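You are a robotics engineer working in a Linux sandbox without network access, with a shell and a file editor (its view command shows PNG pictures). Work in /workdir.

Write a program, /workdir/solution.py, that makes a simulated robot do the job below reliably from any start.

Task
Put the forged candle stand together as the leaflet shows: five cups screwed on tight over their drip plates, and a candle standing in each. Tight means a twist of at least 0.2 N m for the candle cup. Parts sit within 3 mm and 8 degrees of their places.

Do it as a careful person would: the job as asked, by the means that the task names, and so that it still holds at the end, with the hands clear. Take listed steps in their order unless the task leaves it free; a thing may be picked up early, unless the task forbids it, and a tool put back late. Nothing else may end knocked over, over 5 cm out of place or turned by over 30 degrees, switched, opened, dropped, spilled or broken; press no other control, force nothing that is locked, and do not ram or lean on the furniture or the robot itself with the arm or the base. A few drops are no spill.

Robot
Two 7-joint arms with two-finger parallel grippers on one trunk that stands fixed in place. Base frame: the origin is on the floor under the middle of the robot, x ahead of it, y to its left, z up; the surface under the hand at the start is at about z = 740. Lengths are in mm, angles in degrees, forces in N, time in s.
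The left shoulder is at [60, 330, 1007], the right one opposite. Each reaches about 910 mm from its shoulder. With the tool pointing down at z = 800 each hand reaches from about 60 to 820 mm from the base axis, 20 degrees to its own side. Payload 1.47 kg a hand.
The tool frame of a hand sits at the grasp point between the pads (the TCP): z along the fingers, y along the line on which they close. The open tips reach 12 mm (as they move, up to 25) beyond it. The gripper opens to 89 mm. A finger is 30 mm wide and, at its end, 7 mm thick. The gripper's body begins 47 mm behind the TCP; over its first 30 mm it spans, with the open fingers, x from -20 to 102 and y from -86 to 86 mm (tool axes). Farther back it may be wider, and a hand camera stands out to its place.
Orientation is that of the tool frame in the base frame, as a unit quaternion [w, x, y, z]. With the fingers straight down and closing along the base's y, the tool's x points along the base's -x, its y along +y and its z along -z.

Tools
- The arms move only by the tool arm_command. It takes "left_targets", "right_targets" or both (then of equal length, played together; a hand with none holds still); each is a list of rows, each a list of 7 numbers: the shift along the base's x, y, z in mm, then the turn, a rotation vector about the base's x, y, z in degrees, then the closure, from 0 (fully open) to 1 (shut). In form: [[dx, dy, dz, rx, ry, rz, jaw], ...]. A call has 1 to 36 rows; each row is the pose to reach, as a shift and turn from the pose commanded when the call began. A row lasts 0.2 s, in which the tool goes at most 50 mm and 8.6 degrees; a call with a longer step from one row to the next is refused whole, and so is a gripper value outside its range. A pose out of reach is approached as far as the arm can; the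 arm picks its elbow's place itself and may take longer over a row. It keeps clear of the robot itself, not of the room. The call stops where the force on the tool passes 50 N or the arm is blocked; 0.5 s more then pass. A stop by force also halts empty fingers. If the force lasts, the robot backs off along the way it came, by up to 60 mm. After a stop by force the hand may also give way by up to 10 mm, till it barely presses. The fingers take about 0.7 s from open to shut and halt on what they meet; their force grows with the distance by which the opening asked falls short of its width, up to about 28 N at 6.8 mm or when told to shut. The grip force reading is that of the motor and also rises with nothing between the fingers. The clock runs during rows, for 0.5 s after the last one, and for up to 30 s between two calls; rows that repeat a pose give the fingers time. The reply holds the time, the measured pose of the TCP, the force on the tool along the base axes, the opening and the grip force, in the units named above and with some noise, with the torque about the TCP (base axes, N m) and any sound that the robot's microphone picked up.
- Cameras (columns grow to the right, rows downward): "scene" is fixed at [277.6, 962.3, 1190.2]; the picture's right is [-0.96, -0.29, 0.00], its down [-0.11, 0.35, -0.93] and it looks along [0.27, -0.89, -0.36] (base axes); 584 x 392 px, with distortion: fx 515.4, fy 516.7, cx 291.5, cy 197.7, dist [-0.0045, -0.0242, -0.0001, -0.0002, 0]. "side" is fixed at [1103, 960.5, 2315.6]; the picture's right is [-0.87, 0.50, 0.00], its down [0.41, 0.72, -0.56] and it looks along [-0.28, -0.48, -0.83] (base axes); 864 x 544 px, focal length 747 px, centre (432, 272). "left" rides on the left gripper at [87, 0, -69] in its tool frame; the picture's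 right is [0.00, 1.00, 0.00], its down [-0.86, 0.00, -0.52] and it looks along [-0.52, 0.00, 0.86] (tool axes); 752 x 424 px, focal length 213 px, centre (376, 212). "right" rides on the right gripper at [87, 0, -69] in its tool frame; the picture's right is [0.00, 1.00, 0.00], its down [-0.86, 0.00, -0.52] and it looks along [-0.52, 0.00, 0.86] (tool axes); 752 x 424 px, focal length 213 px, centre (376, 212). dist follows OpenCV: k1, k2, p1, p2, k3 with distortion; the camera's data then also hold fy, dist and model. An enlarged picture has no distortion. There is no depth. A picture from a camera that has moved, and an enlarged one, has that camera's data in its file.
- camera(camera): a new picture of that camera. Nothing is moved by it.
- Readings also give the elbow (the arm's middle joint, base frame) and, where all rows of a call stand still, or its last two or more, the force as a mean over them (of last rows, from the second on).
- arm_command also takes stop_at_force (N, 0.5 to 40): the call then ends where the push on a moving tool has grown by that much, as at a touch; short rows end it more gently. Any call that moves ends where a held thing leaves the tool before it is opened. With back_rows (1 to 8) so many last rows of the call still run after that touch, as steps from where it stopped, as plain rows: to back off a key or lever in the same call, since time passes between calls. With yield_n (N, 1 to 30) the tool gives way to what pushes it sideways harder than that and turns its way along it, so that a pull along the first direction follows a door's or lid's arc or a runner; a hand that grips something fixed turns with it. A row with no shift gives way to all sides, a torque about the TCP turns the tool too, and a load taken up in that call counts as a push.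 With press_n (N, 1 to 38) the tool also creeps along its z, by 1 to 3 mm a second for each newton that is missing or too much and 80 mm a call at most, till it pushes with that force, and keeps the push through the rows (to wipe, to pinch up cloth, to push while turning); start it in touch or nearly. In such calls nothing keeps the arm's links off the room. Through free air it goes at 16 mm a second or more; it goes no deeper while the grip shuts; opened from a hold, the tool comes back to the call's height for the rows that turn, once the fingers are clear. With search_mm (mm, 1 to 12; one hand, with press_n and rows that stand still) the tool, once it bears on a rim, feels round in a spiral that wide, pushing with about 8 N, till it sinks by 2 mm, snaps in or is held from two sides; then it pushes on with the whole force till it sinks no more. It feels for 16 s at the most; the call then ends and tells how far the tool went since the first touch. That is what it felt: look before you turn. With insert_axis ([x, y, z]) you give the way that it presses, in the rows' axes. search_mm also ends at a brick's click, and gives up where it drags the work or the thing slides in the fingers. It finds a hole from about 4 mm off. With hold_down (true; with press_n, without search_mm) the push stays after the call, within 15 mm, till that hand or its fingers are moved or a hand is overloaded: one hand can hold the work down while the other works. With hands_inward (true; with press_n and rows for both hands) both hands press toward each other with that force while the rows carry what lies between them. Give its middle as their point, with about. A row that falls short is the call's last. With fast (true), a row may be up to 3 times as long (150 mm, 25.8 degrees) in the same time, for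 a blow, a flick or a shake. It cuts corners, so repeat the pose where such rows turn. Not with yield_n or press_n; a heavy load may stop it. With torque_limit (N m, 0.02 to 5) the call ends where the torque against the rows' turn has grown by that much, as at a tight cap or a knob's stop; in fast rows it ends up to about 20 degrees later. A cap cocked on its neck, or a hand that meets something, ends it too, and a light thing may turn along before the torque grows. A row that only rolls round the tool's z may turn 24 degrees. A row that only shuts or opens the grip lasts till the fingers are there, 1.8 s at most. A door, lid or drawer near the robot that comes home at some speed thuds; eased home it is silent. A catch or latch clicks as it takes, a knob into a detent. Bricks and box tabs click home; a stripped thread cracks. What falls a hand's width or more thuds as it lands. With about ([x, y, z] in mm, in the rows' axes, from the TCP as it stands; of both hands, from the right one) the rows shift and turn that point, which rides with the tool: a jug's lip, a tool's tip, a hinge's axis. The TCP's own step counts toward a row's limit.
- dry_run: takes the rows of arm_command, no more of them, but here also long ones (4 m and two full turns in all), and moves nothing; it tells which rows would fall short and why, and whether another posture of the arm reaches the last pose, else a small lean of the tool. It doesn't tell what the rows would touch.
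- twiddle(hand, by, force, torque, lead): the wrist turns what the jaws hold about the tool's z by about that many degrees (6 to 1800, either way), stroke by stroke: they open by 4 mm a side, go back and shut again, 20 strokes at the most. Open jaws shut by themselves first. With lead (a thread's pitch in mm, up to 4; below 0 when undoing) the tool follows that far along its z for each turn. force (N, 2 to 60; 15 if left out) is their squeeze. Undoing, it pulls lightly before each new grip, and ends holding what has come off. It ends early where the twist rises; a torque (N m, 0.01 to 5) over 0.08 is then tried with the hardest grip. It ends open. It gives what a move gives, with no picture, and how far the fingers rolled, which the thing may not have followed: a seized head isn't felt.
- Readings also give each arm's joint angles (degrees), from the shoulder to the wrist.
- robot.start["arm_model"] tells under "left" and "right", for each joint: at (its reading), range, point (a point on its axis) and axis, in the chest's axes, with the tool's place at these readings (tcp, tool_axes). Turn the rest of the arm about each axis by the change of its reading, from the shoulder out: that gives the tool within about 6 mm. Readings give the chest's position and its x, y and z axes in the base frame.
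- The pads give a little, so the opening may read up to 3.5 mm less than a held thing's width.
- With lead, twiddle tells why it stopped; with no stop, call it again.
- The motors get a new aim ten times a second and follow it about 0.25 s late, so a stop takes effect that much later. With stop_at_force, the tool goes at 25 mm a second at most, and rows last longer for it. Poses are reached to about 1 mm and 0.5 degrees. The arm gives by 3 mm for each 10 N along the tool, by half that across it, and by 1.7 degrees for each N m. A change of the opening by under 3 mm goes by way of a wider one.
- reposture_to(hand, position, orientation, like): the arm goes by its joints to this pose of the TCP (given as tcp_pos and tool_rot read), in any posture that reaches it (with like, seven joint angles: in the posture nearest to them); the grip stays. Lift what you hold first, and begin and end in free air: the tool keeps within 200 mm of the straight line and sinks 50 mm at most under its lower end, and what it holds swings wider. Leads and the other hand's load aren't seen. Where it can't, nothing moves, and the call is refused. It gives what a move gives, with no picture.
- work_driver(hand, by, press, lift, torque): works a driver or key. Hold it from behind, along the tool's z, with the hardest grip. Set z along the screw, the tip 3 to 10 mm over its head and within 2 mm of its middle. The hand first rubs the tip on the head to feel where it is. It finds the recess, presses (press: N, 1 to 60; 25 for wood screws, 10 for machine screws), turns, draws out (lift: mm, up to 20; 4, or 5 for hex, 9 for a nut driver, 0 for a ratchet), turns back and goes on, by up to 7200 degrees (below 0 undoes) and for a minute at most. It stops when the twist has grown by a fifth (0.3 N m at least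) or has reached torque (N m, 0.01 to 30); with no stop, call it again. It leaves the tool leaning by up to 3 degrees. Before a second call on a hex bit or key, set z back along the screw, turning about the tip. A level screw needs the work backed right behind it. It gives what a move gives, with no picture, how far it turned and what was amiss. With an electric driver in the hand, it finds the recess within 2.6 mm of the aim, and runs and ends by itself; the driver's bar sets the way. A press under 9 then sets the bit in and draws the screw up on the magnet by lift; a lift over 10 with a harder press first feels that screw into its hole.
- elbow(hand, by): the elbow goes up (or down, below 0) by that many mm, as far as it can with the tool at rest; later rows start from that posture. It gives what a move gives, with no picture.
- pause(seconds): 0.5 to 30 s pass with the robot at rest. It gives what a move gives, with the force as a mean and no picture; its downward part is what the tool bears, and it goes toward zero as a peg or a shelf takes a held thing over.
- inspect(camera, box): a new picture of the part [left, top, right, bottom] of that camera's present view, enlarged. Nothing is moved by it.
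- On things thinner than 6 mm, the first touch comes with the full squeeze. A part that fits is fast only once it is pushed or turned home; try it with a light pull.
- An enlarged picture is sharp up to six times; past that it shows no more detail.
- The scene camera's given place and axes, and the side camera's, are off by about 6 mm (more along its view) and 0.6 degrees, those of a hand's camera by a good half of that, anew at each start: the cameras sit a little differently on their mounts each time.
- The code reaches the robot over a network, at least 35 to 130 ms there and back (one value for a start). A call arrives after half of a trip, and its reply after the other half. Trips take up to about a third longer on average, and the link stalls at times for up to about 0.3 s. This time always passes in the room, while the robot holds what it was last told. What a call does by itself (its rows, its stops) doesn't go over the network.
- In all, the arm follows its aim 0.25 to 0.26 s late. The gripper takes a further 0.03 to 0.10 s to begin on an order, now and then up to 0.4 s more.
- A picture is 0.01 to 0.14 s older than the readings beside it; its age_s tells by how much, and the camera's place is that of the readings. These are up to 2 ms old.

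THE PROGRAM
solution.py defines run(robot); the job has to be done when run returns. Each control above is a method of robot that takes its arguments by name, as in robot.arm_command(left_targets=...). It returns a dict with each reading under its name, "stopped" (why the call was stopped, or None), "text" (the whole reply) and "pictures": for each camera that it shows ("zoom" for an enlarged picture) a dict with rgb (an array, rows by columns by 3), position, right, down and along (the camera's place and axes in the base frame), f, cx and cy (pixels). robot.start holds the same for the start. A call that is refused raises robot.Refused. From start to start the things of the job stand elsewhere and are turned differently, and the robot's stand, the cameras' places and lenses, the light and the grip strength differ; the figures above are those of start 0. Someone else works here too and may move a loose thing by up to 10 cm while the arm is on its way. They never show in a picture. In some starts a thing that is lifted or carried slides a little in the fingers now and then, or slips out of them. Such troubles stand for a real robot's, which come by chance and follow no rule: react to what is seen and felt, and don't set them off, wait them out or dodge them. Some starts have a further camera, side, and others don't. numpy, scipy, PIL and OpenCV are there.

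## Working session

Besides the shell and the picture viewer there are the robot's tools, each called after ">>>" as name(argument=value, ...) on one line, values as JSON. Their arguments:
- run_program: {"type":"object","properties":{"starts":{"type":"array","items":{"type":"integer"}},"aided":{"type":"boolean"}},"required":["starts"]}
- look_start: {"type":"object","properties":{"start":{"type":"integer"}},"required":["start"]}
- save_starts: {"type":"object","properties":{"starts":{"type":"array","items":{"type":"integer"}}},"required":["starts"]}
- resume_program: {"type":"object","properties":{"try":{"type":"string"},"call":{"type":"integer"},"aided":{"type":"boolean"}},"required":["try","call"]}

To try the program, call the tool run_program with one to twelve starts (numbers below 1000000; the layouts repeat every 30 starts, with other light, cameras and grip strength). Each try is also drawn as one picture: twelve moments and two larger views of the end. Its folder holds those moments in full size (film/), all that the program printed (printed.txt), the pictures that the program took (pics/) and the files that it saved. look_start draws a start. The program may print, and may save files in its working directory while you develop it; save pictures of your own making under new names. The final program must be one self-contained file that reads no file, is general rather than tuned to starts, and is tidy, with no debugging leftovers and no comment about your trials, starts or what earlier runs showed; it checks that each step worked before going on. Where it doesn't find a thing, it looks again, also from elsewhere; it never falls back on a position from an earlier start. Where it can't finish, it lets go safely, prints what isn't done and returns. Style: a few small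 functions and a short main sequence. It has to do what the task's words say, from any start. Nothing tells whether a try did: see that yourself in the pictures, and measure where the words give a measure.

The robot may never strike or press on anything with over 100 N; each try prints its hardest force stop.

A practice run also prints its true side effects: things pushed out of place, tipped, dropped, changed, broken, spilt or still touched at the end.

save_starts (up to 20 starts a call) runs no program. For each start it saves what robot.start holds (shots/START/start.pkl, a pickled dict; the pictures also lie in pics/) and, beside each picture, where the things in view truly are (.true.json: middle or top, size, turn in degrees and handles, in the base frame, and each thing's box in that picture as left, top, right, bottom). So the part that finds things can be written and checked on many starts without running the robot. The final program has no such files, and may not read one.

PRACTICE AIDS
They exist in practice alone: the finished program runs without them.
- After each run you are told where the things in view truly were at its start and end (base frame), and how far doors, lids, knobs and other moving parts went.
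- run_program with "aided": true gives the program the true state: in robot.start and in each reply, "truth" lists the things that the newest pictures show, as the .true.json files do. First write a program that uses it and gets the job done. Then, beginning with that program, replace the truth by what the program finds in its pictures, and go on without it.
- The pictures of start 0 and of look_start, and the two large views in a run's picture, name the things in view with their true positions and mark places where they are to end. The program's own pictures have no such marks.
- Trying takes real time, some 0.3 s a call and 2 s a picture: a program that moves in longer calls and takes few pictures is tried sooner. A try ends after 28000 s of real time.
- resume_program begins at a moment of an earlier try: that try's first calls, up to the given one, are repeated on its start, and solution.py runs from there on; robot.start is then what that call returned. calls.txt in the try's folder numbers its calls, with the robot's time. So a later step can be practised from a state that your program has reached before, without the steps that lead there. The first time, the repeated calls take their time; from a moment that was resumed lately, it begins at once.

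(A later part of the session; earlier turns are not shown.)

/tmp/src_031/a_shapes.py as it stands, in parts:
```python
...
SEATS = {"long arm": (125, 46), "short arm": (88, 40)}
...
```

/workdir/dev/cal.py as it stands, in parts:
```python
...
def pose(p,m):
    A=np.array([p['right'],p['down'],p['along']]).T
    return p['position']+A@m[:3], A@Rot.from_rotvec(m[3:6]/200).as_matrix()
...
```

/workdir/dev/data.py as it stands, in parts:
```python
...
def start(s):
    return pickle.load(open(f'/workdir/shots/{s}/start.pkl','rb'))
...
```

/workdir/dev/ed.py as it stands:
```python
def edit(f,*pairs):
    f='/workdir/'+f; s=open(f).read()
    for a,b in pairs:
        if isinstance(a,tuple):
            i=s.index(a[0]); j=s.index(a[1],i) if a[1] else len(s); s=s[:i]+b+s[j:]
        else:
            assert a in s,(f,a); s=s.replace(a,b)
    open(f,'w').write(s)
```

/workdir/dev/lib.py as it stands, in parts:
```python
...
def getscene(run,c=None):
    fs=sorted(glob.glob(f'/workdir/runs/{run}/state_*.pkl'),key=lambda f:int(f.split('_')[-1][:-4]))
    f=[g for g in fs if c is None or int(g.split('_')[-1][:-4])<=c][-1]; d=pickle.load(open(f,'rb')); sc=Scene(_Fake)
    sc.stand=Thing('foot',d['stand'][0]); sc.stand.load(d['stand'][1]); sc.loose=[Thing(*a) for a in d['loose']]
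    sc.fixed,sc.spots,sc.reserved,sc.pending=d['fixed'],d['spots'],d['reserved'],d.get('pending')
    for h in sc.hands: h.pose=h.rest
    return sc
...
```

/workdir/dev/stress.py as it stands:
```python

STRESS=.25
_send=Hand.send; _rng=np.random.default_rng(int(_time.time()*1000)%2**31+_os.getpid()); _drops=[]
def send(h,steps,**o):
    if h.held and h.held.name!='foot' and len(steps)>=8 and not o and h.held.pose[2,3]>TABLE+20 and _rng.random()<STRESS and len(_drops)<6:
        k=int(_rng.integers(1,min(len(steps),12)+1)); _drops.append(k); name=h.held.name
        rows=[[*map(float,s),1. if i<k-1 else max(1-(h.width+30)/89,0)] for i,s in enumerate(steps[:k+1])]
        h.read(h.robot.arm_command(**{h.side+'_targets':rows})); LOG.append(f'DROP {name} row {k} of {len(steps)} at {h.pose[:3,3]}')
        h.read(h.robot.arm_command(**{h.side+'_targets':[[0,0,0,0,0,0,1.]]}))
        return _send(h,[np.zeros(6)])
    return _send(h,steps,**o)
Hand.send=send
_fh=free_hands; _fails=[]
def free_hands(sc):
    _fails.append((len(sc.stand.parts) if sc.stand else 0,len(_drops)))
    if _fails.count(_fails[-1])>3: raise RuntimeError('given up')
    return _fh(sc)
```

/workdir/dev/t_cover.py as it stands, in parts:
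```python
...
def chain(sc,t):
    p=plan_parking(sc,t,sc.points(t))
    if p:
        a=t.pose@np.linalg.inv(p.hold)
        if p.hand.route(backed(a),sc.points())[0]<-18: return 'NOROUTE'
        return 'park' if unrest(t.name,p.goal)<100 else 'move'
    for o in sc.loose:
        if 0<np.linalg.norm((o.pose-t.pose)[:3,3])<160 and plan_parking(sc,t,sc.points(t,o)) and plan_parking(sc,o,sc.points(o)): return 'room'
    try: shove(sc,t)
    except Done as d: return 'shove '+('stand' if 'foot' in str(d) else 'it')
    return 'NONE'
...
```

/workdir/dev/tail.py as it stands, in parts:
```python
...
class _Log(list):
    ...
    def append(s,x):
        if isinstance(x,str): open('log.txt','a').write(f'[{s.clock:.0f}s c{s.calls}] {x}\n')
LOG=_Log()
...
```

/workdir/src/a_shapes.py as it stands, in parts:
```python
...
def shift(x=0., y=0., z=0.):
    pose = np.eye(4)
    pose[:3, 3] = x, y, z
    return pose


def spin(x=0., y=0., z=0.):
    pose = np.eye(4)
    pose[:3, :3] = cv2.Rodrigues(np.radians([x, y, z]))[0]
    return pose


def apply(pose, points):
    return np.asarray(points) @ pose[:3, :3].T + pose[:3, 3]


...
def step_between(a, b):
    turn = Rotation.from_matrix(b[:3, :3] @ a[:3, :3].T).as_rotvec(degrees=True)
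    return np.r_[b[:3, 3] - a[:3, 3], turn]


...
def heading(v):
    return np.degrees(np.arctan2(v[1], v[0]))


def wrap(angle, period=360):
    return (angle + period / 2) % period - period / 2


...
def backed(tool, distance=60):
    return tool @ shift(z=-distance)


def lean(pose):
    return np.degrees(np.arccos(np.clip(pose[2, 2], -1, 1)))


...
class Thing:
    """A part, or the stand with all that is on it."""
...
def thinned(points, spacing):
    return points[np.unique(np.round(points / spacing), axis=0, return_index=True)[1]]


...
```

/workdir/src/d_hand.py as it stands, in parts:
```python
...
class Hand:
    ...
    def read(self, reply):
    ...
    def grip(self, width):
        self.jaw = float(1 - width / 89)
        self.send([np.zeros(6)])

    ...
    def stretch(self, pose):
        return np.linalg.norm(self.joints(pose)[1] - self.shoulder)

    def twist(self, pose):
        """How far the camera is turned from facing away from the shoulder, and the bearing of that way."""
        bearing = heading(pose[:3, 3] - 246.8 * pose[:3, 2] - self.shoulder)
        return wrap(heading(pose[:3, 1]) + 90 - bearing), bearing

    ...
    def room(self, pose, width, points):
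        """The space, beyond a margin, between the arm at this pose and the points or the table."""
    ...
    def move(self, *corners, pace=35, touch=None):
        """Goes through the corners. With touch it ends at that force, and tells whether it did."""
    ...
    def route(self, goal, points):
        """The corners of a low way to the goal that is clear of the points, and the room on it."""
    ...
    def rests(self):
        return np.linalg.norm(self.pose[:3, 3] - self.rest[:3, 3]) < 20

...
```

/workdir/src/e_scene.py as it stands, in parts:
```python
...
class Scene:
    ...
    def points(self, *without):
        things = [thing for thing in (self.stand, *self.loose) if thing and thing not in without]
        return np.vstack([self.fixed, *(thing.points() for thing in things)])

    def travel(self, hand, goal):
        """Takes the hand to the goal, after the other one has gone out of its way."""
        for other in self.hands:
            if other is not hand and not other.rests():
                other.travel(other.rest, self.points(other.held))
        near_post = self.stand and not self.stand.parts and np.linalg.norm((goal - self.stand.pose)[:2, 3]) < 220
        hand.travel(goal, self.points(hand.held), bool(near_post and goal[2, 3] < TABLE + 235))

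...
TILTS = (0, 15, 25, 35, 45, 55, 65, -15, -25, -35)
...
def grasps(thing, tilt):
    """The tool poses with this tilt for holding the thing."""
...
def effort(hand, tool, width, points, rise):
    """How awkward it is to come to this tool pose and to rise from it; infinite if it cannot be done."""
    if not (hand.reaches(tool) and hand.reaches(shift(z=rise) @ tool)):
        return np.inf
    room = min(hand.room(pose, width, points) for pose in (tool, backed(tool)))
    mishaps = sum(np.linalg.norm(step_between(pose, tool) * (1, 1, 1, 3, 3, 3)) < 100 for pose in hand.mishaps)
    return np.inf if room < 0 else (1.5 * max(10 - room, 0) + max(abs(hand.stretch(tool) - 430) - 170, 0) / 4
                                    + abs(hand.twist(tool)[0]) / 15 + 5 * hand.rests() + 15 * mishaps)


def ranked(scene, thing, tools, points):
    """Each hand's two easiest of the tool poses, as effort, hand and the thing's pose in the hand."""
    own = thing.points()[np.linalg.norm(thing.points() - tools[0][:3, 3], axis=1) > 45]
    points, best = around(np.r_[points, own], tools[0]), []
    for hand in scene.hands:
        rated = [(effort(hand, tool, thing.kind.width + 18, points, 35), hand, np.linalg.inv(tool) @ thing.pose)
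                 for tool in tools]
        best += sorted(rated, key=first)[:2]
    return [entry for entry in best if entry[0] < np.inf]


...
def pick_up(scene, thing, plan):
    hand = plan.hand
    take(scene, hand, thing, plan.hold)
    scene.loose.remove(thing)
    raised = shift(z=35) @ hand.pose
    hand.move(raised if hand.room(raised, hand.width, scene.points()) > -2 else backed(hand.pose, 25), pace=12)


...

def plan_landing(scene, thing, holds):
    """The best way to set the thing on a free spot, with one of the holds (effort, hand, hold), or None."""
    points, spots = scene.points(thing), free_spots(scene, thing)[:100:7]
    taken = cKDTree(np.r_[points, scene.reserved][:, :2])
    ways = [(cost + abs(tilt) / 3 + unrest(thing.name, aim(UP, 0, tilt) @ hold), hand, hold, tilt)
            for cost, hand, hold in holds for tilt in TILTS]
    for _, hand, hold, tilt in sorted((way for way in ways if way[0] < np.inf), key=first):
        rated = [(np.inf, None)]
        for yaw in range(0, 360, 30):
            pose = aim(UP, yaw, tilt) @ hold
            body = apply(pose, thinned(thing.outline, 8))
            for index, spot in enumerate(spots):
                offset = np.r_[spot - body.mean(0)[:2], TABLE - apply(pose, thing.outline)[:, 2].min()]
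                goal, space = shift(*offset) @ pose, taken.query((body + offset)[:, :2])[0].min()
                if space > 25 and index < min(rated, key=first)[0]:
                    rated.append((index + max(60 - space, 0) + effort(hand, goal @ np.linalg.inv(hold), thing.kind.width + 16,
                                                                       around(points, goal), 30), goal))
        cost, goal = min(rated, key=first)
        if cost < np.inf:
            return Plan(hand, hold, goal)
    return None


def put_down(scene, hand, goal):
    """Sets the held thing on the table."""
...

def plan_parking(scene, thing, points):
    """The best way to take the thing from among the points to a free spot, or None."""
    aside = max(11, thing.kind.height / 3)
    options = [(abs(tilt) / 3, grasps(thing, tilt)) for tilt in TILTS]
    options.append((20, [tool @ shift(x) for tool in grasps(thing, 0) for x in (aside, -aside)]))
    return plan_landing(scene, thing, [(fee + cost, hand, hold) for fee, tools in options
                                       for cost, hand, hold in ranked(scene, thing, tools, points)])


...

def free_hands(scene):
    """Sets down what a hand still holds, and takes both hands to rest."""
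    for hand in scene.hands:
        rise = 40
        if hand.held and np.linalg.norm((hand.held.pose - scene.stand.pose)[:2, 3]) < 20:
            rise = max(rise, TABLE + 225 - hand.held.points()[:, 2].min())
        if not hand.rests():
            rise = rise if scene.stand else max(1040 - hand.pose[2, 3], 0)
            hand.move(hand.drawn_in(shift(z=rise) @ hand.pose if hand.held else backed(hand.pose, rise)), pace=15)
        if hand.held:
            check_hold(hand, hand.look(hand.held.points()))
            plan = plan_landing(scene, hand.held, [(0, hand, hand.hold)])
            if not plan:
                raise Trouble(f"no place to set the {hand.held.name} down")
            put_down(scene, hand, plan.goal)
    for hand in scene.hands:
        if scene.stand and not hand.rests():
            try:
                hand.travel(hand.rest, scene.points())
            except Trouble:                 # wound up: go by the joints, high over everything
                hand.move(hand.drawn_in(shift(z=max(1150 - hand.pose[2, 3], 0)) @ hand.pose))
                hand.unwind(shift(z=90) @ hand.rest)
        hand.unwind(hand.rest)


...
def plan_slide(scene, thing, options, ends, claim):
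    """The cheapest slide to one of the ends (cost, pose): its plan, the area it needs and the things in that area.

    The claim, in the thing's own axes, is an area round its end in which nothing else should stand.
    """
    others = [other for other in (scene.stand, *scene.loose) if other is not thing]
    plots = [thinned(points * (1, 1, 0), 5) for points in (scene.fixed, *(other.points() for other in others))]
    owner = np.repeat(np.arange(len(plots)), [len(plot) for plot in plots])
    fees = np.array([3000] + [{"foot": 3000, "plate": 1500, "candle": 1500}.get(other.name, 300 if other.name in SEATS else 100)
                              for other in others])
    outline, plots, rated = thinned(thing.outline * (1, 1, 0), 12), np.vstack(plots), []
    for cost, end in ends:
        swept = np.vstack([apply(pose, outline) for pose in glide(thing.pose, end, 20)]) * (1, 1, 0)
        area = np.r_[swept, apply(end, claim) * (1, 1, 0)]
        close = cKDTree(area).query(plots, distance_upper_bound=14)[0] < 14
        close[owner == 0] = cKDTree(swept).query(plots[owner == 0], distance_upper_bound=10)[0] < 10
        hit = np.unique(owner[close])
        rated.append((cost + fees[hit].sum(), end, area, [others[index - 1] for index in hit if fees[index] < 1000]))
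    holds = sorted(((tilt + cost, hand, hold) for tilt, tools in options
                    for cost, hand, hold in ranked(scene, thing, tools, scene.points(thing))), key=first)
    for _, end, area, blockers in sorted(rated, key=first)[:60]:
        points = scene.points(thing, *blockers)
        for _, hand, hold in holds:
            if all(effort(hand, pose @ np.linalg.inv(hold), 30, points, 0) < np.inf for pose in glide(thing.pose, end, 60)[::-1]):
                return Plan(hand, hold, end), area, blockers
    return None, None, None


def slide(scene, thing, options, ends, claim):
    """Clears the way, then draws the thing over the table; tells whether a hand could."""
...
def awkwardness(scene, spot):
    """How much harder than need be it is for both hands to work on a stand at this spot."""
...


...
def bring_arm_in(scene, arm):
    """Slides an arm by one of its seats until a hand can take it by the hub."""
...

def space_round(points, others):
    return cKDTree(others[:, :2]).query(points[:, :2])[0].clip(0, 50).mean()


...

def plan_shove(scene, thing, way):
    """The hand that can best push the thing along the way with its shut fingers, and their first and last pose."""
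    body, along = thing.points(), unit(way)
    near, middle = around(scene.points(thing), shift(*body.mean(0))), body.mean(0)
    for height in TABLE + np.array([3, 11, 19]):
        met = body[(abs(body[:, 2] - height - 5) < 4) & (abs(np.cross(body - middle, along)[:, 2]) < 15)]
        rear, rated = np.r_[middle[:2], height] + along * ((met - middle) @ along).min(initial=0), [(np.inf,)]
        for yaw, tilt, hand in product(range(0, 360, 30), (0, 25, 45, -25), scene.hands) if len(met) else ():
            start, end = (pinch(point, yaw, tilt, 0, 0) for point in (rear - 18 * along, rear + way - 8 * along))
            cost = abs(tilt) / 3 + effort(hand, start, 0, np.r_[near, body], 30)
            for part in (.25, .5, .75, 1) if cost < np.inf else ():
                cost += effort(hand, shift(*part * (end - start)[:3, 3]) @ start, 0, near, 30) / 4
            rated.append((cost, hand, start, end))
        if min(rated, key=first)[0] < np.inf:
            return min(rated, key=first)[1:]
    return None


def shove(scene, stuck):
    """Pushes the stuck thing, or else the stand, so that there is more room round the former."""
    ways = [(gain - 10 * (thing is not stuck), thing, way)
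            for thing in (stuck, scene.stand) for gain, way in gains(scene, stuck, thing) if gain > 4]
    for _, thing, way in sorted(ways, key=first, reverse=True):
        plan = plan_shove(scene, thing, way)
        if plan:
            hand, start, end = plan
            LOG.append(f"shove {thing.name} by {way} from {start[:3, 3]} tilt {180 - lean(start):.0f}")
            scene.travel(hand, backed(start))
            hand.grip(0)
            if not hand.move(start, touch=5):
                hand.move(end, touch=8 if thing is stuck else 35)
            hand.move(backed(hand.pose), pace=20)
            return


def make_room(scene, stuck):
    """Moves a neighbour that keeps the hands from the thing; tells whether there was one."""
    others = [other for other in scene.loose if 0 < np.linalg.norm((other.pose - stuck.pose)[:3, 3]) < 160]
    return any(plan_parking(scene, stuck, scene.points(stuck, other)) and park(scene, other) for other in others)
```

View /tmp/m1.png

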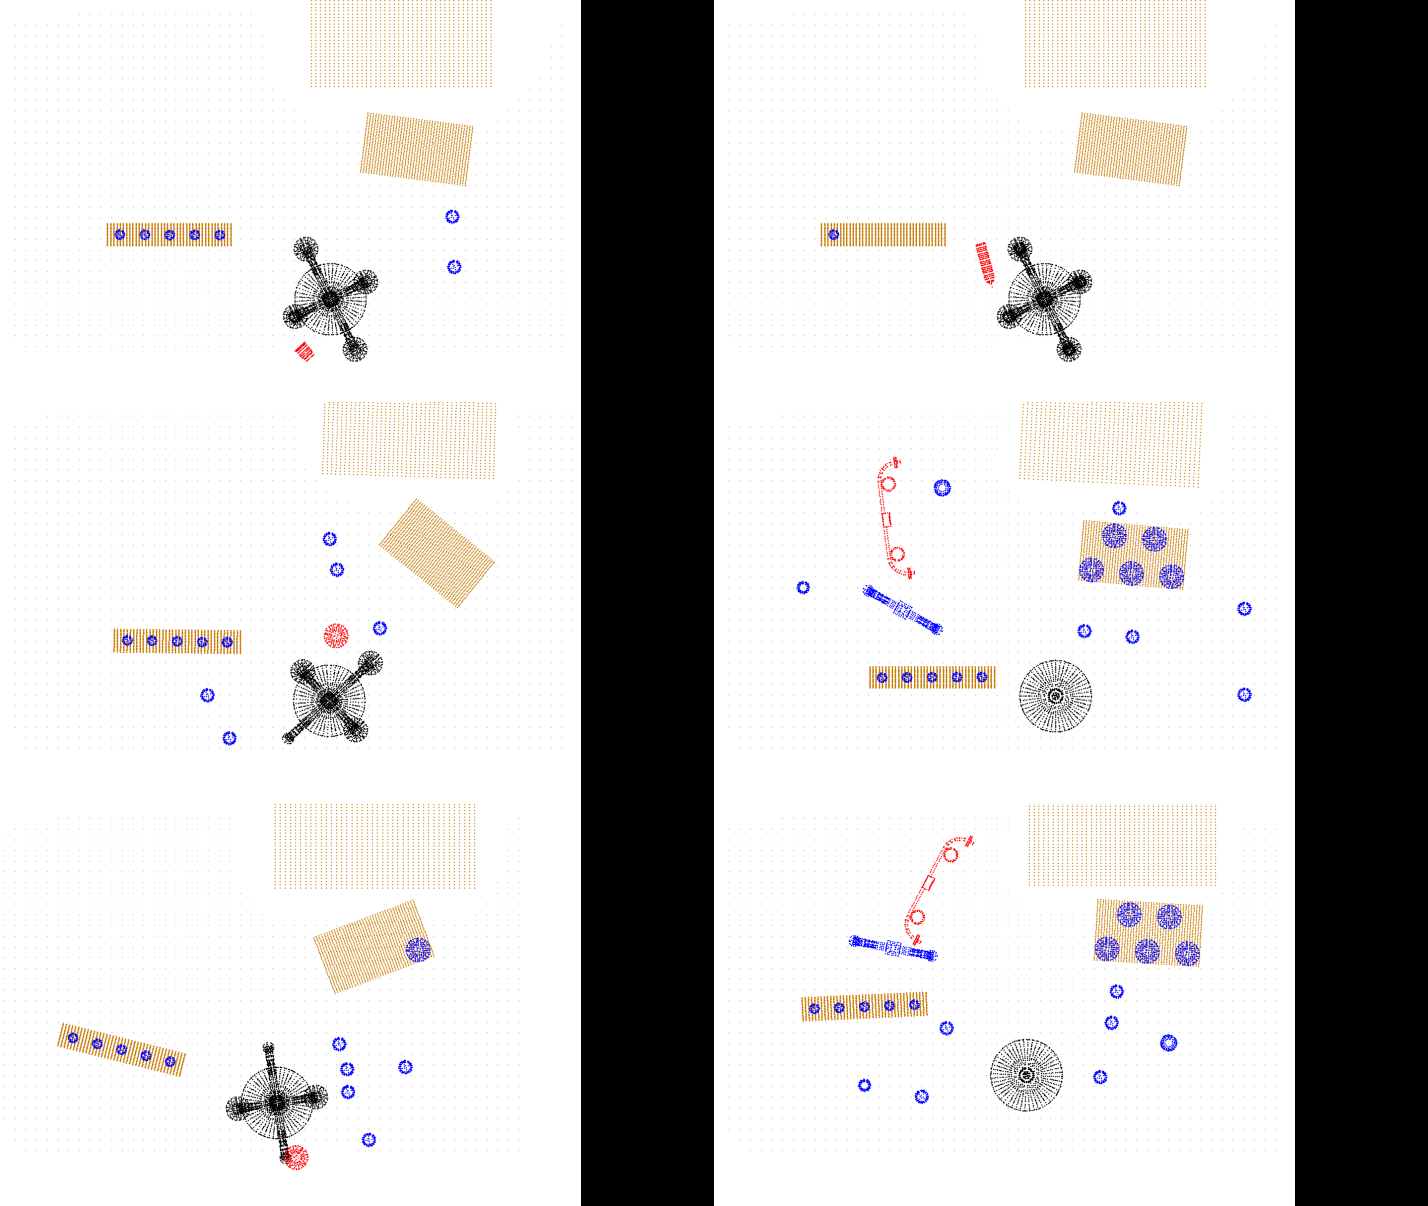

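```bash
cd /workdir && cat > /tmp/t.py <<'E'
exec(open('/workdir/dev/lib.py').read())
for run,c,xy in (('028_start20',400,(526,-53)),('027_start10',205,(258,37))):
    sc=getscene(run,c); t=[t for t in sc.loose if t.name=='plate'][0]; t.pose=shift(*xy,740); t.fallen=True
    p=plan_parking(sc,t,sc.points(t)); a=t.pose@np.linalg.inv(p.hold); h=p.hand
    print(h.side,a[:3,3],'yaw',wrap(heading(a[:3,1])+90),'tilt',180-lean(a),'twist',h.twist(a),h.stretch(a))
    r,C=h.route(backed(a),sc.points()); print(r,[c[:3,3] for c in C])
    P=sc.points(); print([round(h.room(backed(a,d),88,P)) for d in range(0,200,30)],[round(h.room(backed(a,d),71,P)) for d in range(0,200,30)],[round(h.room(shift(z=d)@backed(a),88,P)) for d in range(0,300,30)])
E
python3 /tmp/t.py | cut -c1-250
```

```text
right [526.   -53.   764.53] yaw 45.0 tilt 0.0 twist (np.float64(14.271878056461446), np.float64(30.728121943538547)) 466.1317401584363
-20.2857142857143 [array([ 300., -580., 1060.]), array([526.  , -53.  , 974.53]), array([526.  , -53.  , 824.53])]
[5, 5, 2, -6, -2, 18, 30] [5, 5, 5, -2, -1, 27, 30] [2, -6, -2, 18, 30, 30, 30, 30, 30, 30]
left [258.    36.21 769.44] yaw -90.0 tilt 35.0 twist (np.float64(-24.456592169360647), np.float64(-65.5434078306393)) 413.57347999946995
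3.74438622614462 [array([ 300.,  580., 1150.]), array([ 300.,  580., 1150.]), array([258.  , -49.82, 938.59]), array([258.  , -49.82, 892.31]), array([258.  ,   1.8 , 818.59])]
[3, 10, 26, 27, 27, 30, 30] [4, 10, 26, 30, 30, 30, 30] [26, 20, 18, 26, 30, 30, 30, 30, 30, 30]
```

```bash
cd /workdir && python3 - <<'E'
exec(open('dev/ed.py').read())
edit('src/e_scene.py',
(('    room = min(hand.room(pose, width','def ranked'),'''    room = 10
    for distance in (0, 50, 100, 150):
        room = min(room, hand.room(backed(tool, distance), width, points))
        if room < 0:
            return np.inf
    mishaps = sum(np.linalg.norm(step_between(pose, tool) * (1, 1, 1, 3, 3, 3)) < 100 for pose in hand.mishaps)
    return (1.5 * (10 - room) + max(abs(hand.stretch(tool) - 430) - 170, 0) / 4
            + abs(hand.twist(tool)[0]) / 15 + 5 * hand.rests() + 15 * mishaps)


'''),
(('def plan_parking','def free_hands'),'''def holds(scene, thing, points):
    """The ways to take the thing from among the points, if need be off its middle."""
    aside = max(11, thing.kind.height / 3)
    options = [(abs(tilt) / 3, grasps(thing, tilt)) for tilt in TILTS]
    options.append((20, [tool @ shift(x) for tool in grasps(thing, 0) for x in (aside, -aside)]))
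    return [(fee + cost, hand, hold) for fee, tools in options for cost, hand, hold in ranked(scene, thing, tools, points)]


def park(scene, thing):
    """Moves the thing to a free spot, and stands it up as far as one move can; tells whether a hand could."""
    plan = plan_landing(scene, thing, holds(scene, thing, scene.points(thing)))
    if plan:
        pick_up(scene, thing, plan)
        put_down(scene, plan.hand, plan.goal)
    return plan is not None


'''),
('plan_parking(scene, stuck, scene.points(stuck, other))','holds(scene, stuck, scene.points(stuck, other))'),
('''def plan_landing(scene, thing, holds):''','''def plan_landing(scene, thing, options):'''),
('''            for cost, hand, hold in holds for tilt in TILTS]''','''            for cost, hand, hold in options for tilt in TILTS]'''),
('''    holds = sorted(((tilt + cost''','''    grips = sorted(((tilt + cost'''),
('''        for _, hand, hold in holds:
            if all(''','''        for _, hand, hold in grips:
            if all('''),
(('def space_round','def plan_shove'),'''def free_ways(scene, stuck, thing):
    """The ways along which the thing, which is the stuck one or the stand, is free to slide.

    With each come the room that the stuck thing then has, itself as it then lies, and the points round it.
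    """
    body, others, rest = thinned(thing.points(), 6), cKDTree(scene.points(thing)), scene.points(stuck, scene.stand)
    for yaw, length in product(range(0, 360, 15), (40, 80)):
        way = apply(spin(z=yaw), (length, 0, 0))
        contacts = [np.sum(others.query(body + part * way, distance_upper_bound=7)[0] < 7) for part in np.linspace(0, 1, 6)]
        end = body.mean(0)[:2] + way[:2]
        on_top = np.linalg.norm(scene.spots - end, axis=1).min() < 20 and end[0] < 800
        if max(contacts) <= 1.2 * contacts[0] and (on_top if thing is stuck else awkwardness(scene, end) < 50):
            moved = Thing(stuck.name, shift(*way * (thing is stuck)) @ stuck.pose, True)
            points = np.r_[rest, scene.stand.points() + way * (thing is not stuck)]
            yield cKDTree(points[:, :2]).query(moved.points()[:, :2])[0].clip(0, 90).mean(), way, moved, points


'''),
(('def shove(','            hand, start, end = plan'),'''def shove(scene, stuck):
    """Pushes the stuck thing, or else the stand, so that a hand can then take the former."""
    for thing in (stuck, scene.stand):
        for _, way, moved, points in sorted(free_ways(scene, stuck, thing), key=first, reverse=True):
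            plan = holds(scene, moved, points) and plan_shove(scene, thing, way)
            if plan:
'''),
(('            hand, start, end = plan','def make_room'),'''                hand, start, end = plan
                LOG.append(f"shove {thing.name} by {way} from {start[:3, 3]} tilt {180 - lean(start):.0f}")
                scene.travel(hand, backed(start))
                hand.grip(0)
                if not hand.move(start, touch=5):
                    hand.move(end, touch=8 if thing is stuck else 35)
                hand.move(backed(hand.pose), pace=20)
                return


'''))
edit('dev/t_cover.py',('p=plan_parking(sc,t,sc.points(t))','p=plan_landing(sc,t,holds(sc,t,sc.points(t)))'),
('plan_parking(sc,t,sc.points(t,o)) and plan_parking(sc,o,sc.points(o))','holds(sc,t,sc.points(t,o)) and holds(sc,o,sc.points(o))'),
("        if p.hand.route","        p.hand.width=9\n        if p.hand.route"),
("    try: shove(sc,t)","    try:\n        if t.name in SEATS:\n            LOG.append('slide'); bring_arm_in(sc,t)\n        shove(sc,t)"),
("return 'shove '+(","return 'slide' if str(d)=='slide' else 'shove '+("))
E
(timeout 560 python3 dev/t_cover.py 1 90 > /tmp/c1.txt &  timeout 560 python3 dev/t_cover.py 3 90 > /tmp/c2.txt; wait); cat /tmp/c1.txt /tmp/c2.txt | grep -v "^\["| cut -c1-100
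```

```text
028_start23 340 candle [440.  86.] 90 NONE 20s
027_start14 280 cup [261.  17.] 90 shove stand 15s
027_start14 407 candle [459.  92.] 90 shove it 2s
028_start21 121 collar [544. 178.] 90 room 5s
031_start28 247 spindle [491. -37.] 90 shove it 2s
031_start27 240 long arm [786. 314.] 90 slide 5s
027_start14 118 short arm [525.  45.] 0 slide 6s
028_start20 400 plate [266. -93.] 0 shove stand 43s
031_start26 96 long arm [873. 220.] 90 slide 3s
031_start24 585 candle [344.  78.] 90 shove stand 40s
031_start26 96 long arm [914. 285.] 0 slide 4s
031_start25 217 short arm [451. 155.] 90 slide 6s
031_start29 259 short arm [796. 296.] 90 slide 3s
028_start18 438 candle [380. 128.] 90 shove stand 38s
028_start19 439 candle [621. 311.] 90 shove it 2s
028_start21 95 long arm [784. 280.] 90 slide 4s
027_start8 427 candle [368. 249.] 90 shove it 5s
```

```bash
cd /workdir && python3 - <<'E'
exec(open('dev/ed.py').read())
edit('src/e_scene.py',
(('def shove(',None),'''def shove(scene, stuck):
    """Pushes the stuck thing, or else the stand, so that a hand can then take the former or it at least has more room."""
    ways = [(thing, *entry) for thing in (stuck, scene.stand)
            for entry in sorted(free_ways(scene, stuck, thing), key=first, reverse=True)]
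    for enough, (thing, _, way, moved, points) in product((True, False), ways):
        plan = (not enough or holds(scene, moved, points)) and plan_shove(scene, thing, way)
        if plan:
            hand, start, end = plan
            LOG.append(f"shove {thing.name} by {way} from {start[:3, 3]} tilt {180 - lean(start):.0f}")
            scene.travel(hand, backed(start))
            hand.grip(0)
            if not hand.move(start, touch=5):
                hand.move(end, touch=8 if thing is stuck else 35)
            hand.move(backed(hand.pose), pace=20)
            return


def make_room(scene, stuck):
    """Moves a neighbour that keeps the hands from the thing; tells whether there was one."""
    others = [other for other in scene.loose if 0 < np.linalg.norm((other.pose - stuck.pose)[:3, 3]) < 160]
    return not holds(scene, stuck, scene.points(stuck)) and any(
        holds(scene, stuck, scene.points(stuck, other)) and park(scene, other) for other in others)
'''))
edit('dev/stress.py',('STRESS=.25','STRESS=.3'),('min(len(steps),12)','min(len(steps),15)'),('len(_drops)<6','len(_drops)<7'),('>3: raise','>4: raise'))
E
rm runs/031_*/state_9999.pkl; cat dev/sum.py; df -h /workdir | tail -1; sh dev/build.sh dev/stress.py
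```

```text
"""short summary of the newest run (or the given ones)"""
import sys,glob,re,os,numpy as np
runs=sys.argv[1:] or [sorted(os.listdir('/workdir/runs'))[-1][:3]]
for d in sorted((d for r in runs for d in glob.glob(f'/workdir/runs/{r}*' if '_' not in r else f'/workdir/runs/{r}')),key=lambda d:(d.split('/')[-1][:3],int(d.split('start')[1]))):
    if not os.path.exists(d+'/log.txt'): print(d,'no log'); continue
    L=[l for l in open(d+'/log.txt').read().replace('stops so far: 1, the hardest at 50 N','').split('\n') if not l.endswith('NOTE ') and 'held thing left' not in l]; shown=0; sc={}; last=''
    print('##',d.split('/')[-1],[l for l in L if l][-1][:60])
    for l in L:
        m=re.search(r'fit#(\d+) (\w+) (-?[\d.]+)',l)
        if re.search(r'\] (mount|take) ',l): last=l.split('] ')[1].split()[1]
        if m: sc.setdefault(m[2],[]).append((float(m[3]),m[1],last))
        m=re.search(r'lower (.*): entry ([\d.]+) end (\S+) left (\S+)',l)
        bad=m and float(m[4])>max(float(m[3]),0)+{'cup':5,'candle':2.5}.get(m[1],2.5)
        m=re.search(r'found (\d+) of (\d+)',l)
        if bad or m and (m[1]!=m[2] or float(l.split()[-1].strip("*"))<.7) or (any(k in l for k in('TROUBLE','CRASH','NOTE','DROP')) and 'left the fingers' not in l and 'thud' not in l or m and '*' in l) and (shown:=shown+1)<30: print('  ',re.sub(r' +',' ',re.sub(r'(candle|short arm|long arm) \[[^]]*\] [0-3] [\d.]+\*?;?|lacking {} lowest|miss .*|\d+s ','',l))[:330 if 'CRASH' in l else 150])
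    tw=[]; t=0
    for l in L:
        m=re.search(r'twiddle.*rolled: (\S+)',l)
        if m:
            t+=float(m[1])
            if 'stopped' in l: tw.append(f'{t:.0f}'+('' if 'torque asked' in l else '?')); t=0
    print('   low:',' '.join(f'{k[:5]} {min(v)[0]:.2f}#{min(v)[1]}{min(v)[2][:4]}' for k,v in sc.items()),'turns',*tw)
/dev/vda        252G  8.0G   74G  10% /
```

>>> run_program(starts=[30,31,32,33,34,35,36,38], aided=true)

```text
start 30: the program ran to its end; ended at 2443 s after 973 calls; force stops 0; side effects: none; picture: runs/032_start30/film.png
truly, at the start (base frame, mm): candle stand foot middle [687.0, 2.0, 840.0], turned -68.0 degrees; twisted sleeve middle [898.0, 204.0, 771.0], turned 28.0 degrees; long scrolled arm middle [771.0, 278.0, 768.0], turned -87.0 degrees; brass collar middle [511.0, 71.0, 753.0], turned -136.0 degrees; short scrolled arm middle [679.0, 440.0, 765.0], turned 91.0 degrees; bright spindle middle [688.0, 252.0, 763.0], turned 15.0 degrees; drip plate middle [585.0, -196.0, 760.0], turned -60.0 degrees; candle middle [521.0, 377.0, 791.0], turned -88.0 degrees; drip plate middle [631.0, -274.0, 760.0], turned -60.0 degrees; candle middle [523.0, 321.0, 791.0], turned -88.0 degrees; drip plate middle [676.0, -351.0, 760.0], turned -60.0 degrees; candle middle [525.0, 265.0, 791.0], turned -88.0 degrees; drip plate middle [677.0, -195.0, 760.0], turned -60.0 degrees; candle middle [527.0, 209.0, 791.0], turned -88.0 degrees; drip plate middle [722.0, -272.0, 760.0], turned -60.0 degrees; candle middle [529.0, 153.0, 791.0], turned -88.0 degrees
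truly, at the end (base frame, mm): candle stand foot middle [376.0, -125.0, 840.0], turned -43.0 degrees; twisted sleeve middle [376.0, -125.0, 795.0], turned 28.0 degrees; long scrolled arm middle [376.0, -124.0, 854.0], turned -44.0 degrees; brass collar middle [377.0, -124.0, 855.0], turned 118.0 degrees; short scrolled arm middle [376.0, -125.0, 893.0], turned -134.0 degrees; bright spindle middle [376.0, -125.0, 907.0], turned -60.0 degrees; drip plate middle [376.0, -124.0, 934.0], turned -45.0 degrees; candle middle [376.0, -125.0, 990.0], turned -147.0 degrees; drip plate middle [315.0, -188.0, 912.0], turned -43.0 degrees; candle middle [437.0, -61.0, 968.0], turned -87.0 degrees; drip plate middle [466.0, -211.0, 876.0], turned -73.0 degrees; candle middle [315.0, -189.0, 968.0], turned -103.0 degrees; drip plate middle [436.0, -61.0, 912.0], turned -44.0 degrees; candle middle [467.0, -211.0, 932.0], turned -101.0 degrees; drip plate middle [287.0, -38.0, 876.0], turned -13.0 degrees; candle middle [286.0, -38.0, 932.0], turned -146.0 degrees
Trouble: the sleeve left the fingers
Trouble: the short arm left the fingers
Trouble: the cup left the fingers
Trouble: the cup left the fingers
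Trouble: the cup left the fingers
Trouble: the spindle left the fingers
Trouble: the spindle left the fingers
Trouble: no clear way for the left hand
Trouble: no clear way for the left hand
Trouble: the stand is not where it was
The candle stand is together.

start 31: the program ran to its end; ended at 1675 s after 678 calls; force stops 0; side effects: none; picture: runs/032_start31/film.png
truly, at the start (base frame, mm): candle stand foot middle [791.0, 110.0, 840.0], turned -178.0 degrees; twisted sleeve middle [498.0, 43.0, 771.0], turned -47.0 degrees; long scrolled arm middle [937.0, 344.0, 768.0], turned -43.0 degrees; brass collar middle [604.0, 325.0, 753.0], turned 87.0 degrees; short scrolled arm middle [740.0, 350.0, 765.0], turned -91.0 degrees; bright spindle middle [639.0, 199.0, 763.0], turned 106.0 degrees; drip plate middle [700.0, -189.0, 760.0], turned -92.0 degrees; candle middle [402.0, 385.0, 791.0], turned -65.0 degrees; drip plate middle [697.0, -279.0, 760.0], turned -92.0 degrees; candle middle [426.0, 335.0, 791.0], turned -65.0 degrees; drip plate middle [694.0, -369.0, 760.0], turned -92.0 degrees; candle middle [450.0, 284.0, 791.0], turned -65.0 degrees; drip plate middle [778.0, -236.0, 760.0], turned -92.0 degrees; candle middle [473.0, 233.0, 791.0], turned -65.0 degrees; drip plate middle [776.0, -326.0, 760.0], turned -92.0 degrees; candle middle [497.0, 182.0, 791.0], turned -65.0 degrees
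truly, at the end (base frame, mm): candle stand foot middle [444.0, -20.0, 840.0], turned -177.0 degrees; twisted sleeve middle [444.0, -19.0, 795.0], turned -82.0 degrees; long scrolled arm middle [444.0, -19.0, 854.0], turned 3.0 degrees; brass collar middle [444.0, -19.0, 855.0], turned 54.0 degrees; short scrolled arm middle [444.0, -20.0, 893.0], turned -87.0 degrees; bright spindle middle [444.0, -20.0, 907.0], turned 80.0 degrees; drip plate middle [444.0, -19.0, 934.0], turned -74.0 degrees; candle middle [402.0, 385.0, 791.0], turned -65.0 degrees; drip plate middle [439.0, 67.0, 912.0], turned -28.0 degrees; candle middle [426.0, 335.0, 791.0], turned -65.0 degrees; drip plate middle [448.0, -107.0, 912.0], turned -27.0 degrees; candle middle [450.0, 284.0, 791.0], turned -65.0 degrees; drip plate middle [545.0, -411.0, 744.0], turned 164.0 degrees; candle middle [473.0, 233.0, 791.0], turned -65.0 degrees; drip plate middle [568.0, -13.0, 876.0], turned 47.0 degrees; candle middle [497.0, 182.0, 791.0], turned -65.0 degrees
Trouble: the cup left the fingers
Trouble: the short arm left the fingers
Trouble: the plate left the fingers
Trouble: the plate left the fingers
Trouble: no hand can take the plate
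Trouble: no hand can take the plate
Trouble: no hand can take the plate
Trouble: no hand can take the plate
Trouble: no hand can take the plate
crash

start 32: the program ran to its end; ended at 2836 s after 1074 calls; force stops 0; side effects: none; picture: runs/032_start32/film.png
truly, at the start (base frame, mm): candle stand foot middle [652.0, 157.0, 840.0], turned 94.0 degrees; twisted sleeve middle [674.0, 590.0, 771.0], turned -167.0 degrees; long scrolled arm middle [902.0, 215.0, 768.0], turned -152.0 degrees; brass collar middle [611.0, 312.0, 753.0], turned -21.0 degrees; short scrolled arm middle [687.0, 453.0, 765.0], turned -92.0 degrees; bright spindle middle [487.0, 239.0, 763.0], turned -80.0 degrees; drip plate middle [721.0, -32.0, 760.0], turned -108.0 degrees; candle middle [497.0, 575.0, 791.0], turned -83.0 degrees; drip plate middle [692.0, -118.0, 760.0], turned -108.0 degrees; candle middle [504.0, 520.0, 791.0], turned -83.0 degrees; drip plate middle [664.0, -203.0, 760.0], turned -108.0 degrees; candle middle [510.0, 464.0, 791.0], turned -83.0 degrees; drip plate middle [783.0, -100.0, 760.0], turned -108.0 degrees; candle middle [517.0, 408.0, 791.0], turned -83.0 degrees; drip plate middle [754.0, -185.0, 760.0], turned -108.0 degrees; candle middle [523.0, 353.0, 791.0], turned -83.0 degrees
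truly, at the end (base frame, mm): candle stand foot middle [387.0, 84.0, 840.0], turned 95.0 degrees; twisted sleeve middle [386.0, 84.0, 795.0], turned 84.0 degrees; long scrolled arm middle [387.0, 84.0, 854.0], turned 95.0 degrees; brass collar middle [388.0, 84.0, 855.0], turned -79.0 degrees; short scrolled arm middle [387.0, 84.0, 893.0], turned -175.0 degrees; bright spindle middle [387.0, 85.0, 907.0], turned -40.0 degrees; drip plate middle [387.0, 85.0, 934.0], turned -89.0 degrees; candle middle [497.0, 575.0, 791.0], turned -83.0 degrees; drip plate middle [474.0, 92.0, 912.0], turned -88.0 degrees; candle middle [504.0, 520.0, 791.0], turned -83.0 degrees; drip plate middle [300.0, 77.0, 912.0], turned -88.0 degrees; candle middle [510.0, 464.0, 791.0], turned -83.0 degrees; drip plate middle [376.0, 208.0, 876.0], turned -24.0 degrees; candle middle [517.0, 408.0, 791.0], turned -83.0 degrees; drip plate middle [397.0, -40.0, 876.0], turned -83.0 degrees; candle middle [523.0, 353.0, 791.0], turned -83.0 degrees
Trouble: the collar left the fingers
Trouble: the fingers missed the collar
Trouble: the collar left the fingers
Trouble: the collar left the fingers
Trouble: the collar left the fingers
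Trouble: the spindle left the fingers
Trouble: the plate left the fingers
Trouble: the cup left the fingers
Trouble: the cup left the fingers
Trouble: the cup left the fingers
Trouble: the cup is not where it was
Trouble: no hand can take the cup
Trouble: the left hand refused: row 1 steps farther than a row can; nothing moved
Trouble: the left hand refused: row 1 steps farther than a row can; nothing moved
Trouble: the left hand refused: row 1 steps farther than a row can; nothing moved
crash

start 33: the program ran to its end; ended at 898 s after 332 calls; force stops 0; side effects: none; picture: runs/032_start33/film.png
truly, at the start (base frame, mm): candle stand foot middle [687.0, 111.0, 840.0], turned 35.0 degrees; twisted sleeve middle [599.0, 603.0, 771.0], turned 129.0 degrees; long scrolled arm middle [886.0, 373.0, 768.0], turned -17.0 degrees; brass collar middle [537.0, 508.0, 753.0], turned -111.0 degrees; short scrolled arm middle [899.0, 193.0, 765.0], turned -62.0 degrees; bright spindle middle [700.0, 306.0, 763.0], turned -2.0 degrees; drip plate middle [700.0, -51.0, 760.0], turned -108.0 degrees; candle middle [398.0, 447.0, 791.0], turned -83.0 degrees; drip plate middle [671.0, -136.0, 760.0], turned -108.0 degrees; candle middle [405.0, 391.0, 791.0], turned -83.0 degrees; drip plate middle [643.0, -221.0, 760.0], turned -108.0 degrees; candle middle [412.0, 336.0, 791.0], turned -83.0 degrees; drip plate middle [762.0, -119.0, 760.0], turned -108.0 degrees; candle middle [419.0, 280.0, 791.0], turned -83.0 degrees; drip plate middle [733.0, -204.0, 760.0], turned -108.0 degrees; candle middle [426.0, 224.0, 791.0], turned -83.0 degrees
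truly, at the end (base frame, mm): candle stand foot middle [434.0, -26.0, 840.0], turned 34.0 degrees; twisted sleeve middle [556.0, 434.0, 771.0], turned 117.0 degrees; long scrolled arm middle [886.0, 373.0, 768.0], turned -17.0 degrees; brass collar middle [537.0, 508.0, 753.0], turned -111.0 degrees; short scrolled arm middle [899.0, 193.0, 765.0], turned -62.0 degrees; bright spindle middle [700.0, 306.0, 763.0], turned -2.0 degrees; drip plate middle [700.0, -51.0, 760.0], turned -108.0 degrees; candle middle [398.0, 447.0, 791.0], turned -83.0 degrees; drip plate middle [671.0, -136.0, 760.0], turned -108.0 degrees; candle middle [405.0, 391.0, 791.0], turned -83.0 degrees; drip plate middle [643.0, -221.0, 760.0], turned -108.0 degrees; candle middle [412.0, 336.0, 791.0], turned -83.0 degrees; drip plate middle [762.0, -119.0, 760.0], turned -108.0 degrees; candle middle [419.0, 280.0, 791.0], turned -83.0 degrees; drip plate middle [733.0, -204.0, 760.0], turned -108.0 degrees; candle middle [426.0, 224.0, 791.0], turned -83.0 degrees
Trouble: the cup left the fingers
Trouble: the cup left the fingers
Trouble: the cup left the fingers
Trouble: the cup left the fingers
Trouble: the left hand falls short
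Trouble: the sleeve left the fingers
Not done: sleeve, long arm, collar, short arm, spindle, plate, plate, plate, plate, plate, cup, cup, cup, cup, cup, candle, candle, candle, candle, candle

start 34: the program ran to its end; ended at 3499 s after 1449 calls; force stops 0; side effects: cs candle on the floor; cs candle is still touched; picture: runs/032_start34/film.png
truly, at the start (base frame, mm): candle stand foot middle [653.0, 112.0, 840.0], turned -164.0 degrees; twisted sleeve middle [646.0, 412.0, 771.0], turned 76.0 degrees; long scrolled arm middle [765.0, 380.0, 768.0], turned -89.0 degrees; brass collar middle [395.0, 363.0, 753.0], turned -76.0 degrees; short scrolled arm middle [706.0, 438.0, 765.0], turned -89.0 degrees; bright spindle middle [821.0, 253.0, 763.0], turned -65.0 degrees; drip plate middle [687.0, -80.0, 760.0], turned -100.0 degrees; candle middle [545.0, 507.0, 791.0], turned -91.0 degrees; drip plate middle [671.0, -169.0, 760.0], turned -100.0 degrees; candle middle [544.0, 451.0, 791.0], turned -91.0 degrees; drip plate middle [655.0, -257.0, 760.0], turned -100.0 degrees; candle middle [543.0, 395.0, 791.0], turned -91.0 degrees; drip plate middle [758.0, -139.0, 760.0], turned -100.0 degrees; candle middle [542.0, 339.0, 791.0], turned -91.0 degrees; drip plate middle [741.0, -228.0, 760.0], turned -100.0 degrees; candle middle [541.0, 283.0, 791.0], turned -91.0 degrees
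truly, at the end (base frame, mm): candle stand foot middle [423.0, -19.0, 840.0], turned -164.0 degrees; twisted sleeve middle [423.0, -18.0, 795.0], turned 13.0 degrees; long scrolled arm middle [423.0, -19.0, 854.0], turned -164.0 degrees; brass collar middle [423.0, -19.0, 855.0], turned -125.0 degrees; short scrolled arm middle [423.0, -19.0, 893.0], turned 105.0 degrees; bright spindle middle [423.0, -19.0, 907.0], turned -110.0 degrees; drip plate middle [423.0, -19.0, 934.0], turned -70.0 degrees; candle middle [92.0, 604.0, 11.0], turned -47.0 degrees; drip plate middle [400.0, 65.0, 912.0], turned -40.0 degrees; candle middle [170.0, 402.0, 741.0], turned 172.0 degrees; drip plate middle [446.0, -104.0, 912.0], turned 82.0 degrees; candle middle [543.0, 15.0, 932.0], turned -165.0 degrees; drip plate middle [543.0, 15.0, 876.0], turned -105.0 degrees; candle middle [303.0, -54.0, 932.0], turned 165.0 degrees; drip plate middle [303.0, -54.0, 876.0], turned -89.0 degrees; candle middle [446.0, -104.0, 968.0], turned 80.0 degrees
Trouble: the plate left the fingers
Trouble: the plate left the fingers
Trouble: the fingers missed the plate
Trouble: the plate left the fingers
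Trouble: the candle left the fingers
Trouble: the candle left the fingers
Trouble: the candle left the fingers
Trouble: the candle left the fingers
Trouble: the candle left the fingers
Trouble: no candle in sight
Trouble: no candle in sight
Trouble: no candle in sight
Trouble: no candle in sight
Trouble: no candle in sight
crash

start 35: the program ran to its end; ended at 2299 s after 889 calls; force stops 0; side effects: none; picture: runs/032_start35/film.png
truly, at the start (base frame, mm): candle stand foot middle [676.0, 1.0, 840.0], turned 144.0 degrees; twisted sleeve middle [503.0, -44.0, 771.0], turned -177.0 degrees; long scrolled arm middle [866.0, 119.0, 768.0], turned 97.0 degrees; brass collar middle [459.0, 340.0, 753.0], turned -77.0 degrees; short scrolled arm middle [676.0, 259.0, 765.0], turned 58.0 degrees; bright spindle middle [687.0, 403.0, 763.0], turned -71.0 degrees; drip plate middle [690.0, -188.0, 760.0], turned -82.0 degrees; candle middle [525.0, 432.0, 791.0], turned -90.0 degrees; drip plate middle [703.0, -277.0, 760.0], turned -82.0 degrees; candle middle [525.0, 376.0, 791.0], turned -90.0 degrees; drip plate middle [715.0, -366.0, 760.0], turned -82.0 degrees; candle middle [525.0, 320.0, 791.0], turned -90.0 degrees; drip plate middle [775.0, -221.0, 760.0], turned -82.0 degrees; candle middle [525.0, 264.0, 791.0], turned -90.0 degrees; drip plate middle [788.0, -310.0, 760.0], turned -82.0 degrees; candle middle [525.0, 208.0, 791.0], turned -90.0 degrees
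truly, at the end (base frame, mm): candle stand foot middle [422.0, -77.0, 840.0], turned 143.0 degrees; twisted sleeve middle [422.0, -78.0, 795.0], turned -178.0 degrees; long scrolled arm middle [422.0, -78.0, 854.0], turned 143.0 degrees; brass collar middle [421.0, -78.0, 855.0], turned 81.0 degrees; short scrolled arm middle [422.0, -77.0, 893.0], turned -127.0 degrees; bright spindle middle [421.0, -77.0, 907.0], turned -125.0 degrees; drip plate middle [421.0, -77.0, 934.0], turned -52.0 degrees; candle middle [422.0, -78.0, 990.0], turned -157.0 degrees; drip plate middle [474.0, -7.0, 912.0], turned -44.0 degrees; candle middle [475.0, -7.0, 968.0], turned -172.0 degrees; drip plate middle [369.0, -147.0, 912.0], turned -60.0 degrees; candle middle [369.0, -148.0, 968.0], turned -98.0 degrees; drip plate middle [520.0, -153.0, 876.0], turned -163.0 degrees; candle middle [521.0, -153.0, 932.0], turned -97.0 degrees; drip plate middle [322.0, -2.0, 876.0], turned -73.0 degrees; candle middle [321.0, -2.0, 932.0], turned -97.0 degrees
Trouble: the sleeve left the fingers
Trouble: the cup left the fingers
Trouble: the collar is not where it was
Trouble: the short arm left the fingers
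Trouble: the plate left the fingers
Trouble: the plate left the fingers
Trouble: the cup left the fingers
Trouble: the cup left the fingers
The candle stand is together.

start 36: the program ran to its end; ended at 1335 s after 536 calls; force stops 0; side effects: none; picture: runs/032_start36/film.png
truly, at the start (base frame, mm): candle stand foot middle [754.0, 64.0, 840.0], turned -180.0 degrees; twisted sleeve middle [768.0, 248.0, 771.0], turned -9.0 degrees; long scrolled arm middle [822.0, 335.0, 768.0], turned 180.0 degrees; brass collar middle [584.0, 85.0, 753.0], turned -42.0 degrees; short scrolled arm middle [647.0, 490.0, 765.0], turned 89.0 degrees; bright spindle middle [445.0, 348.0, 763.0], turned -76.0 degrees; drip plate middle [627.0, -71.0, 760.0], turned -86.0 degrees; candle middle [513.0, 444.0, 791.0], turned -85.0 degrees; drip plate middle [634.0, -161.0, 760.0], turned -86.0 degrees; candle middle [518.0, 388.0, 791.0], turned -85.0 degrees; drip plate middle [641.0, -251.0, 760.0], turned -86.0 degrees; candle middle [523.0, 332.0, 791.0], turned -85.0 degrees; drip plate middle [710.0, -110.0, 760.0], turned -86.0 degrees; candle middle [528.0, 276.0, 791.0], turned -85.0 degrees; drip plate middle [717.0, -200.0, 760.0], turned -86.0 degrees; candle middle [533.0, 220.0, 791.0], turned -85.0 degrees
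truly, at the end (base frame, mm): candle stand foot middle [421.0, 39.0, 840.0], turned -179.0 degrees; twisted sleeve middle [421.0, 38.0, 795.0], turned -41.0 degrees; long scrolled arm middle [421.0, 38.0, 854.0], turned -179.0 degrees; brass collar middle [421.0, 39.0, 855.0], turned 46.0 degrees; short scrolled arm middle [525.0, 244.0, 765.0], turned -2.0 degrees; bright spindle middle [445.0, 348.0, 763.0], turned -76.0 degrees; drip plate middle [627.0, -71.0, 760.0], turned -86.0 degrees; candle middle [513.0, 443.0, 791.0], turned -85.0 degrees; drip plate middle [634.0, -161.0, 760.0], turned -86.0 degrees; candle middle [518.0, 387.0, 791.0], turned -85.0 degrees; drip plate middle [641.0, -251.0, 760.0], turned -86.0 degrees; candle middle [523.0, 331.0, 791.0], turned -85.0 degrees; drip plate middle [710.0, -110.0, 760.0], turned -86.0 degrees; candle middle [528.0, 274.0, 791.0], turned -92.0 degrees; drip plate middle [717.0, -200.0, 760.0], turned -86.0 degrees; candle middle [533.0, 212.0, 792.0], turned -70.0 degrees
Trouble: the collar is not where it was
Trouble: the collar left the fingers
Trouble: the short arm left the fingers
Trouble: no short arm in sight
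Trouble: no short arm in sight
Trouble: no short arm in sight
Trouble: no short arm in sight
crash

start 38: the program ran to its end; ended at 465 s after 208 calls; force stops 0; side effects: cs stem is still touched; picture: runs/032_start38/film.png
truly, at the start (base frame, mm): candle stand foot middle [704.0, -42.0, 840.0], turned 18.0 degrees; twisted sleeve middle [536.0, -39.0, 771.0], turned 177.0 degrees; long scrolled arm middle [698.0, 418.0, 768.0], turned -97.0 degrees; brass collar middle [512.0, 80.0, 753.0], turned 0.0 degrees; short scrolled arm middle [814.0, 180.0, 765.0], turned -76.0 degrees; bright spindle middle [647.0, 226.0, 763.0], turned -143.0 degrees; drip plate middle [654.0, -218.0, 760.0], turned -74.0 degrees; candle middle [441.0, 408.0, 791.0], turned -70.0 degrees; drip plate middle [679.0, -305.0, 760.0], turned -74.0 degrees; candle middle [460.0, 356.0, 791.0], turned -70.0 degrees; drip plate middle [705.0, -391.0, 760.0], turned -74.0 degrees; candle middle [479.0, 303.0, 791.0], turned -70.0 degrees; drip plate middle [743.0, -239.0, 760.0], turned -74.0 degrees; candle middle [498.0, 250.0, 791.0], turned -70.0 degrees; drip plate middle [769.0, -325.0, 760.0], turned -74.0 degrees; candle middle [517.0, 198.0, 791.0], turned -70.0 degrees
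truly, at the end (base frame, mm): candle stand foot middle [420.0, 82.0, 840.0], turned 18.0 degrees; twisted sleeve middle [466.0, -72.0, 964.0], turned 15.0 degrees; long scrolled arm middle [698.0, 418.0, 768.0], turned -97.0 degrees; brass collar middle [492.0, -365.0, 753.0], turned -44.0 degrees; short scrolled arm middle [814.0, 180.0, 765.0], turned -76.0 degrees; bright spindle middle [647.0, 226.0, 763.0], turned -143.0 degrees; drip plate middle [654.0, -218.0, 760.0], turned -74.0 degrees; candle middle [441.0, 408.0, 791.0], turned -70.0 degrees; drip plate middle [679.0, -305.0, 760.0], turned -74.0 degrees; candle middle [460.0, 356.0, 791.0], turned -70.0 degrees; drip plate middle [705.0, -391.0, 760.0], turned -74.0 degrees; candle middle [479.0, 303.0, 791.0], turned -70.0 degrees; drip plate middle [743.0, -239.0, 760.0], turned -74.0 degrees; candle middle [498.0, 250.0, 791.0], turned -70.0 degrees; drip plate middle [769.0, -325.0, 760.0], turned -74.0 degrees; candle middle [517.0, 198.0, 791.0], turned -70.0 degrees
Trouble: the sleeve left the fingers
Trouble: the sleeve left the fingers
Trouble: the right hand falls short
Trouble: the right hand falls short
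Trouble: the right hand falls short
Trouble: the right hand falls short
crash
```

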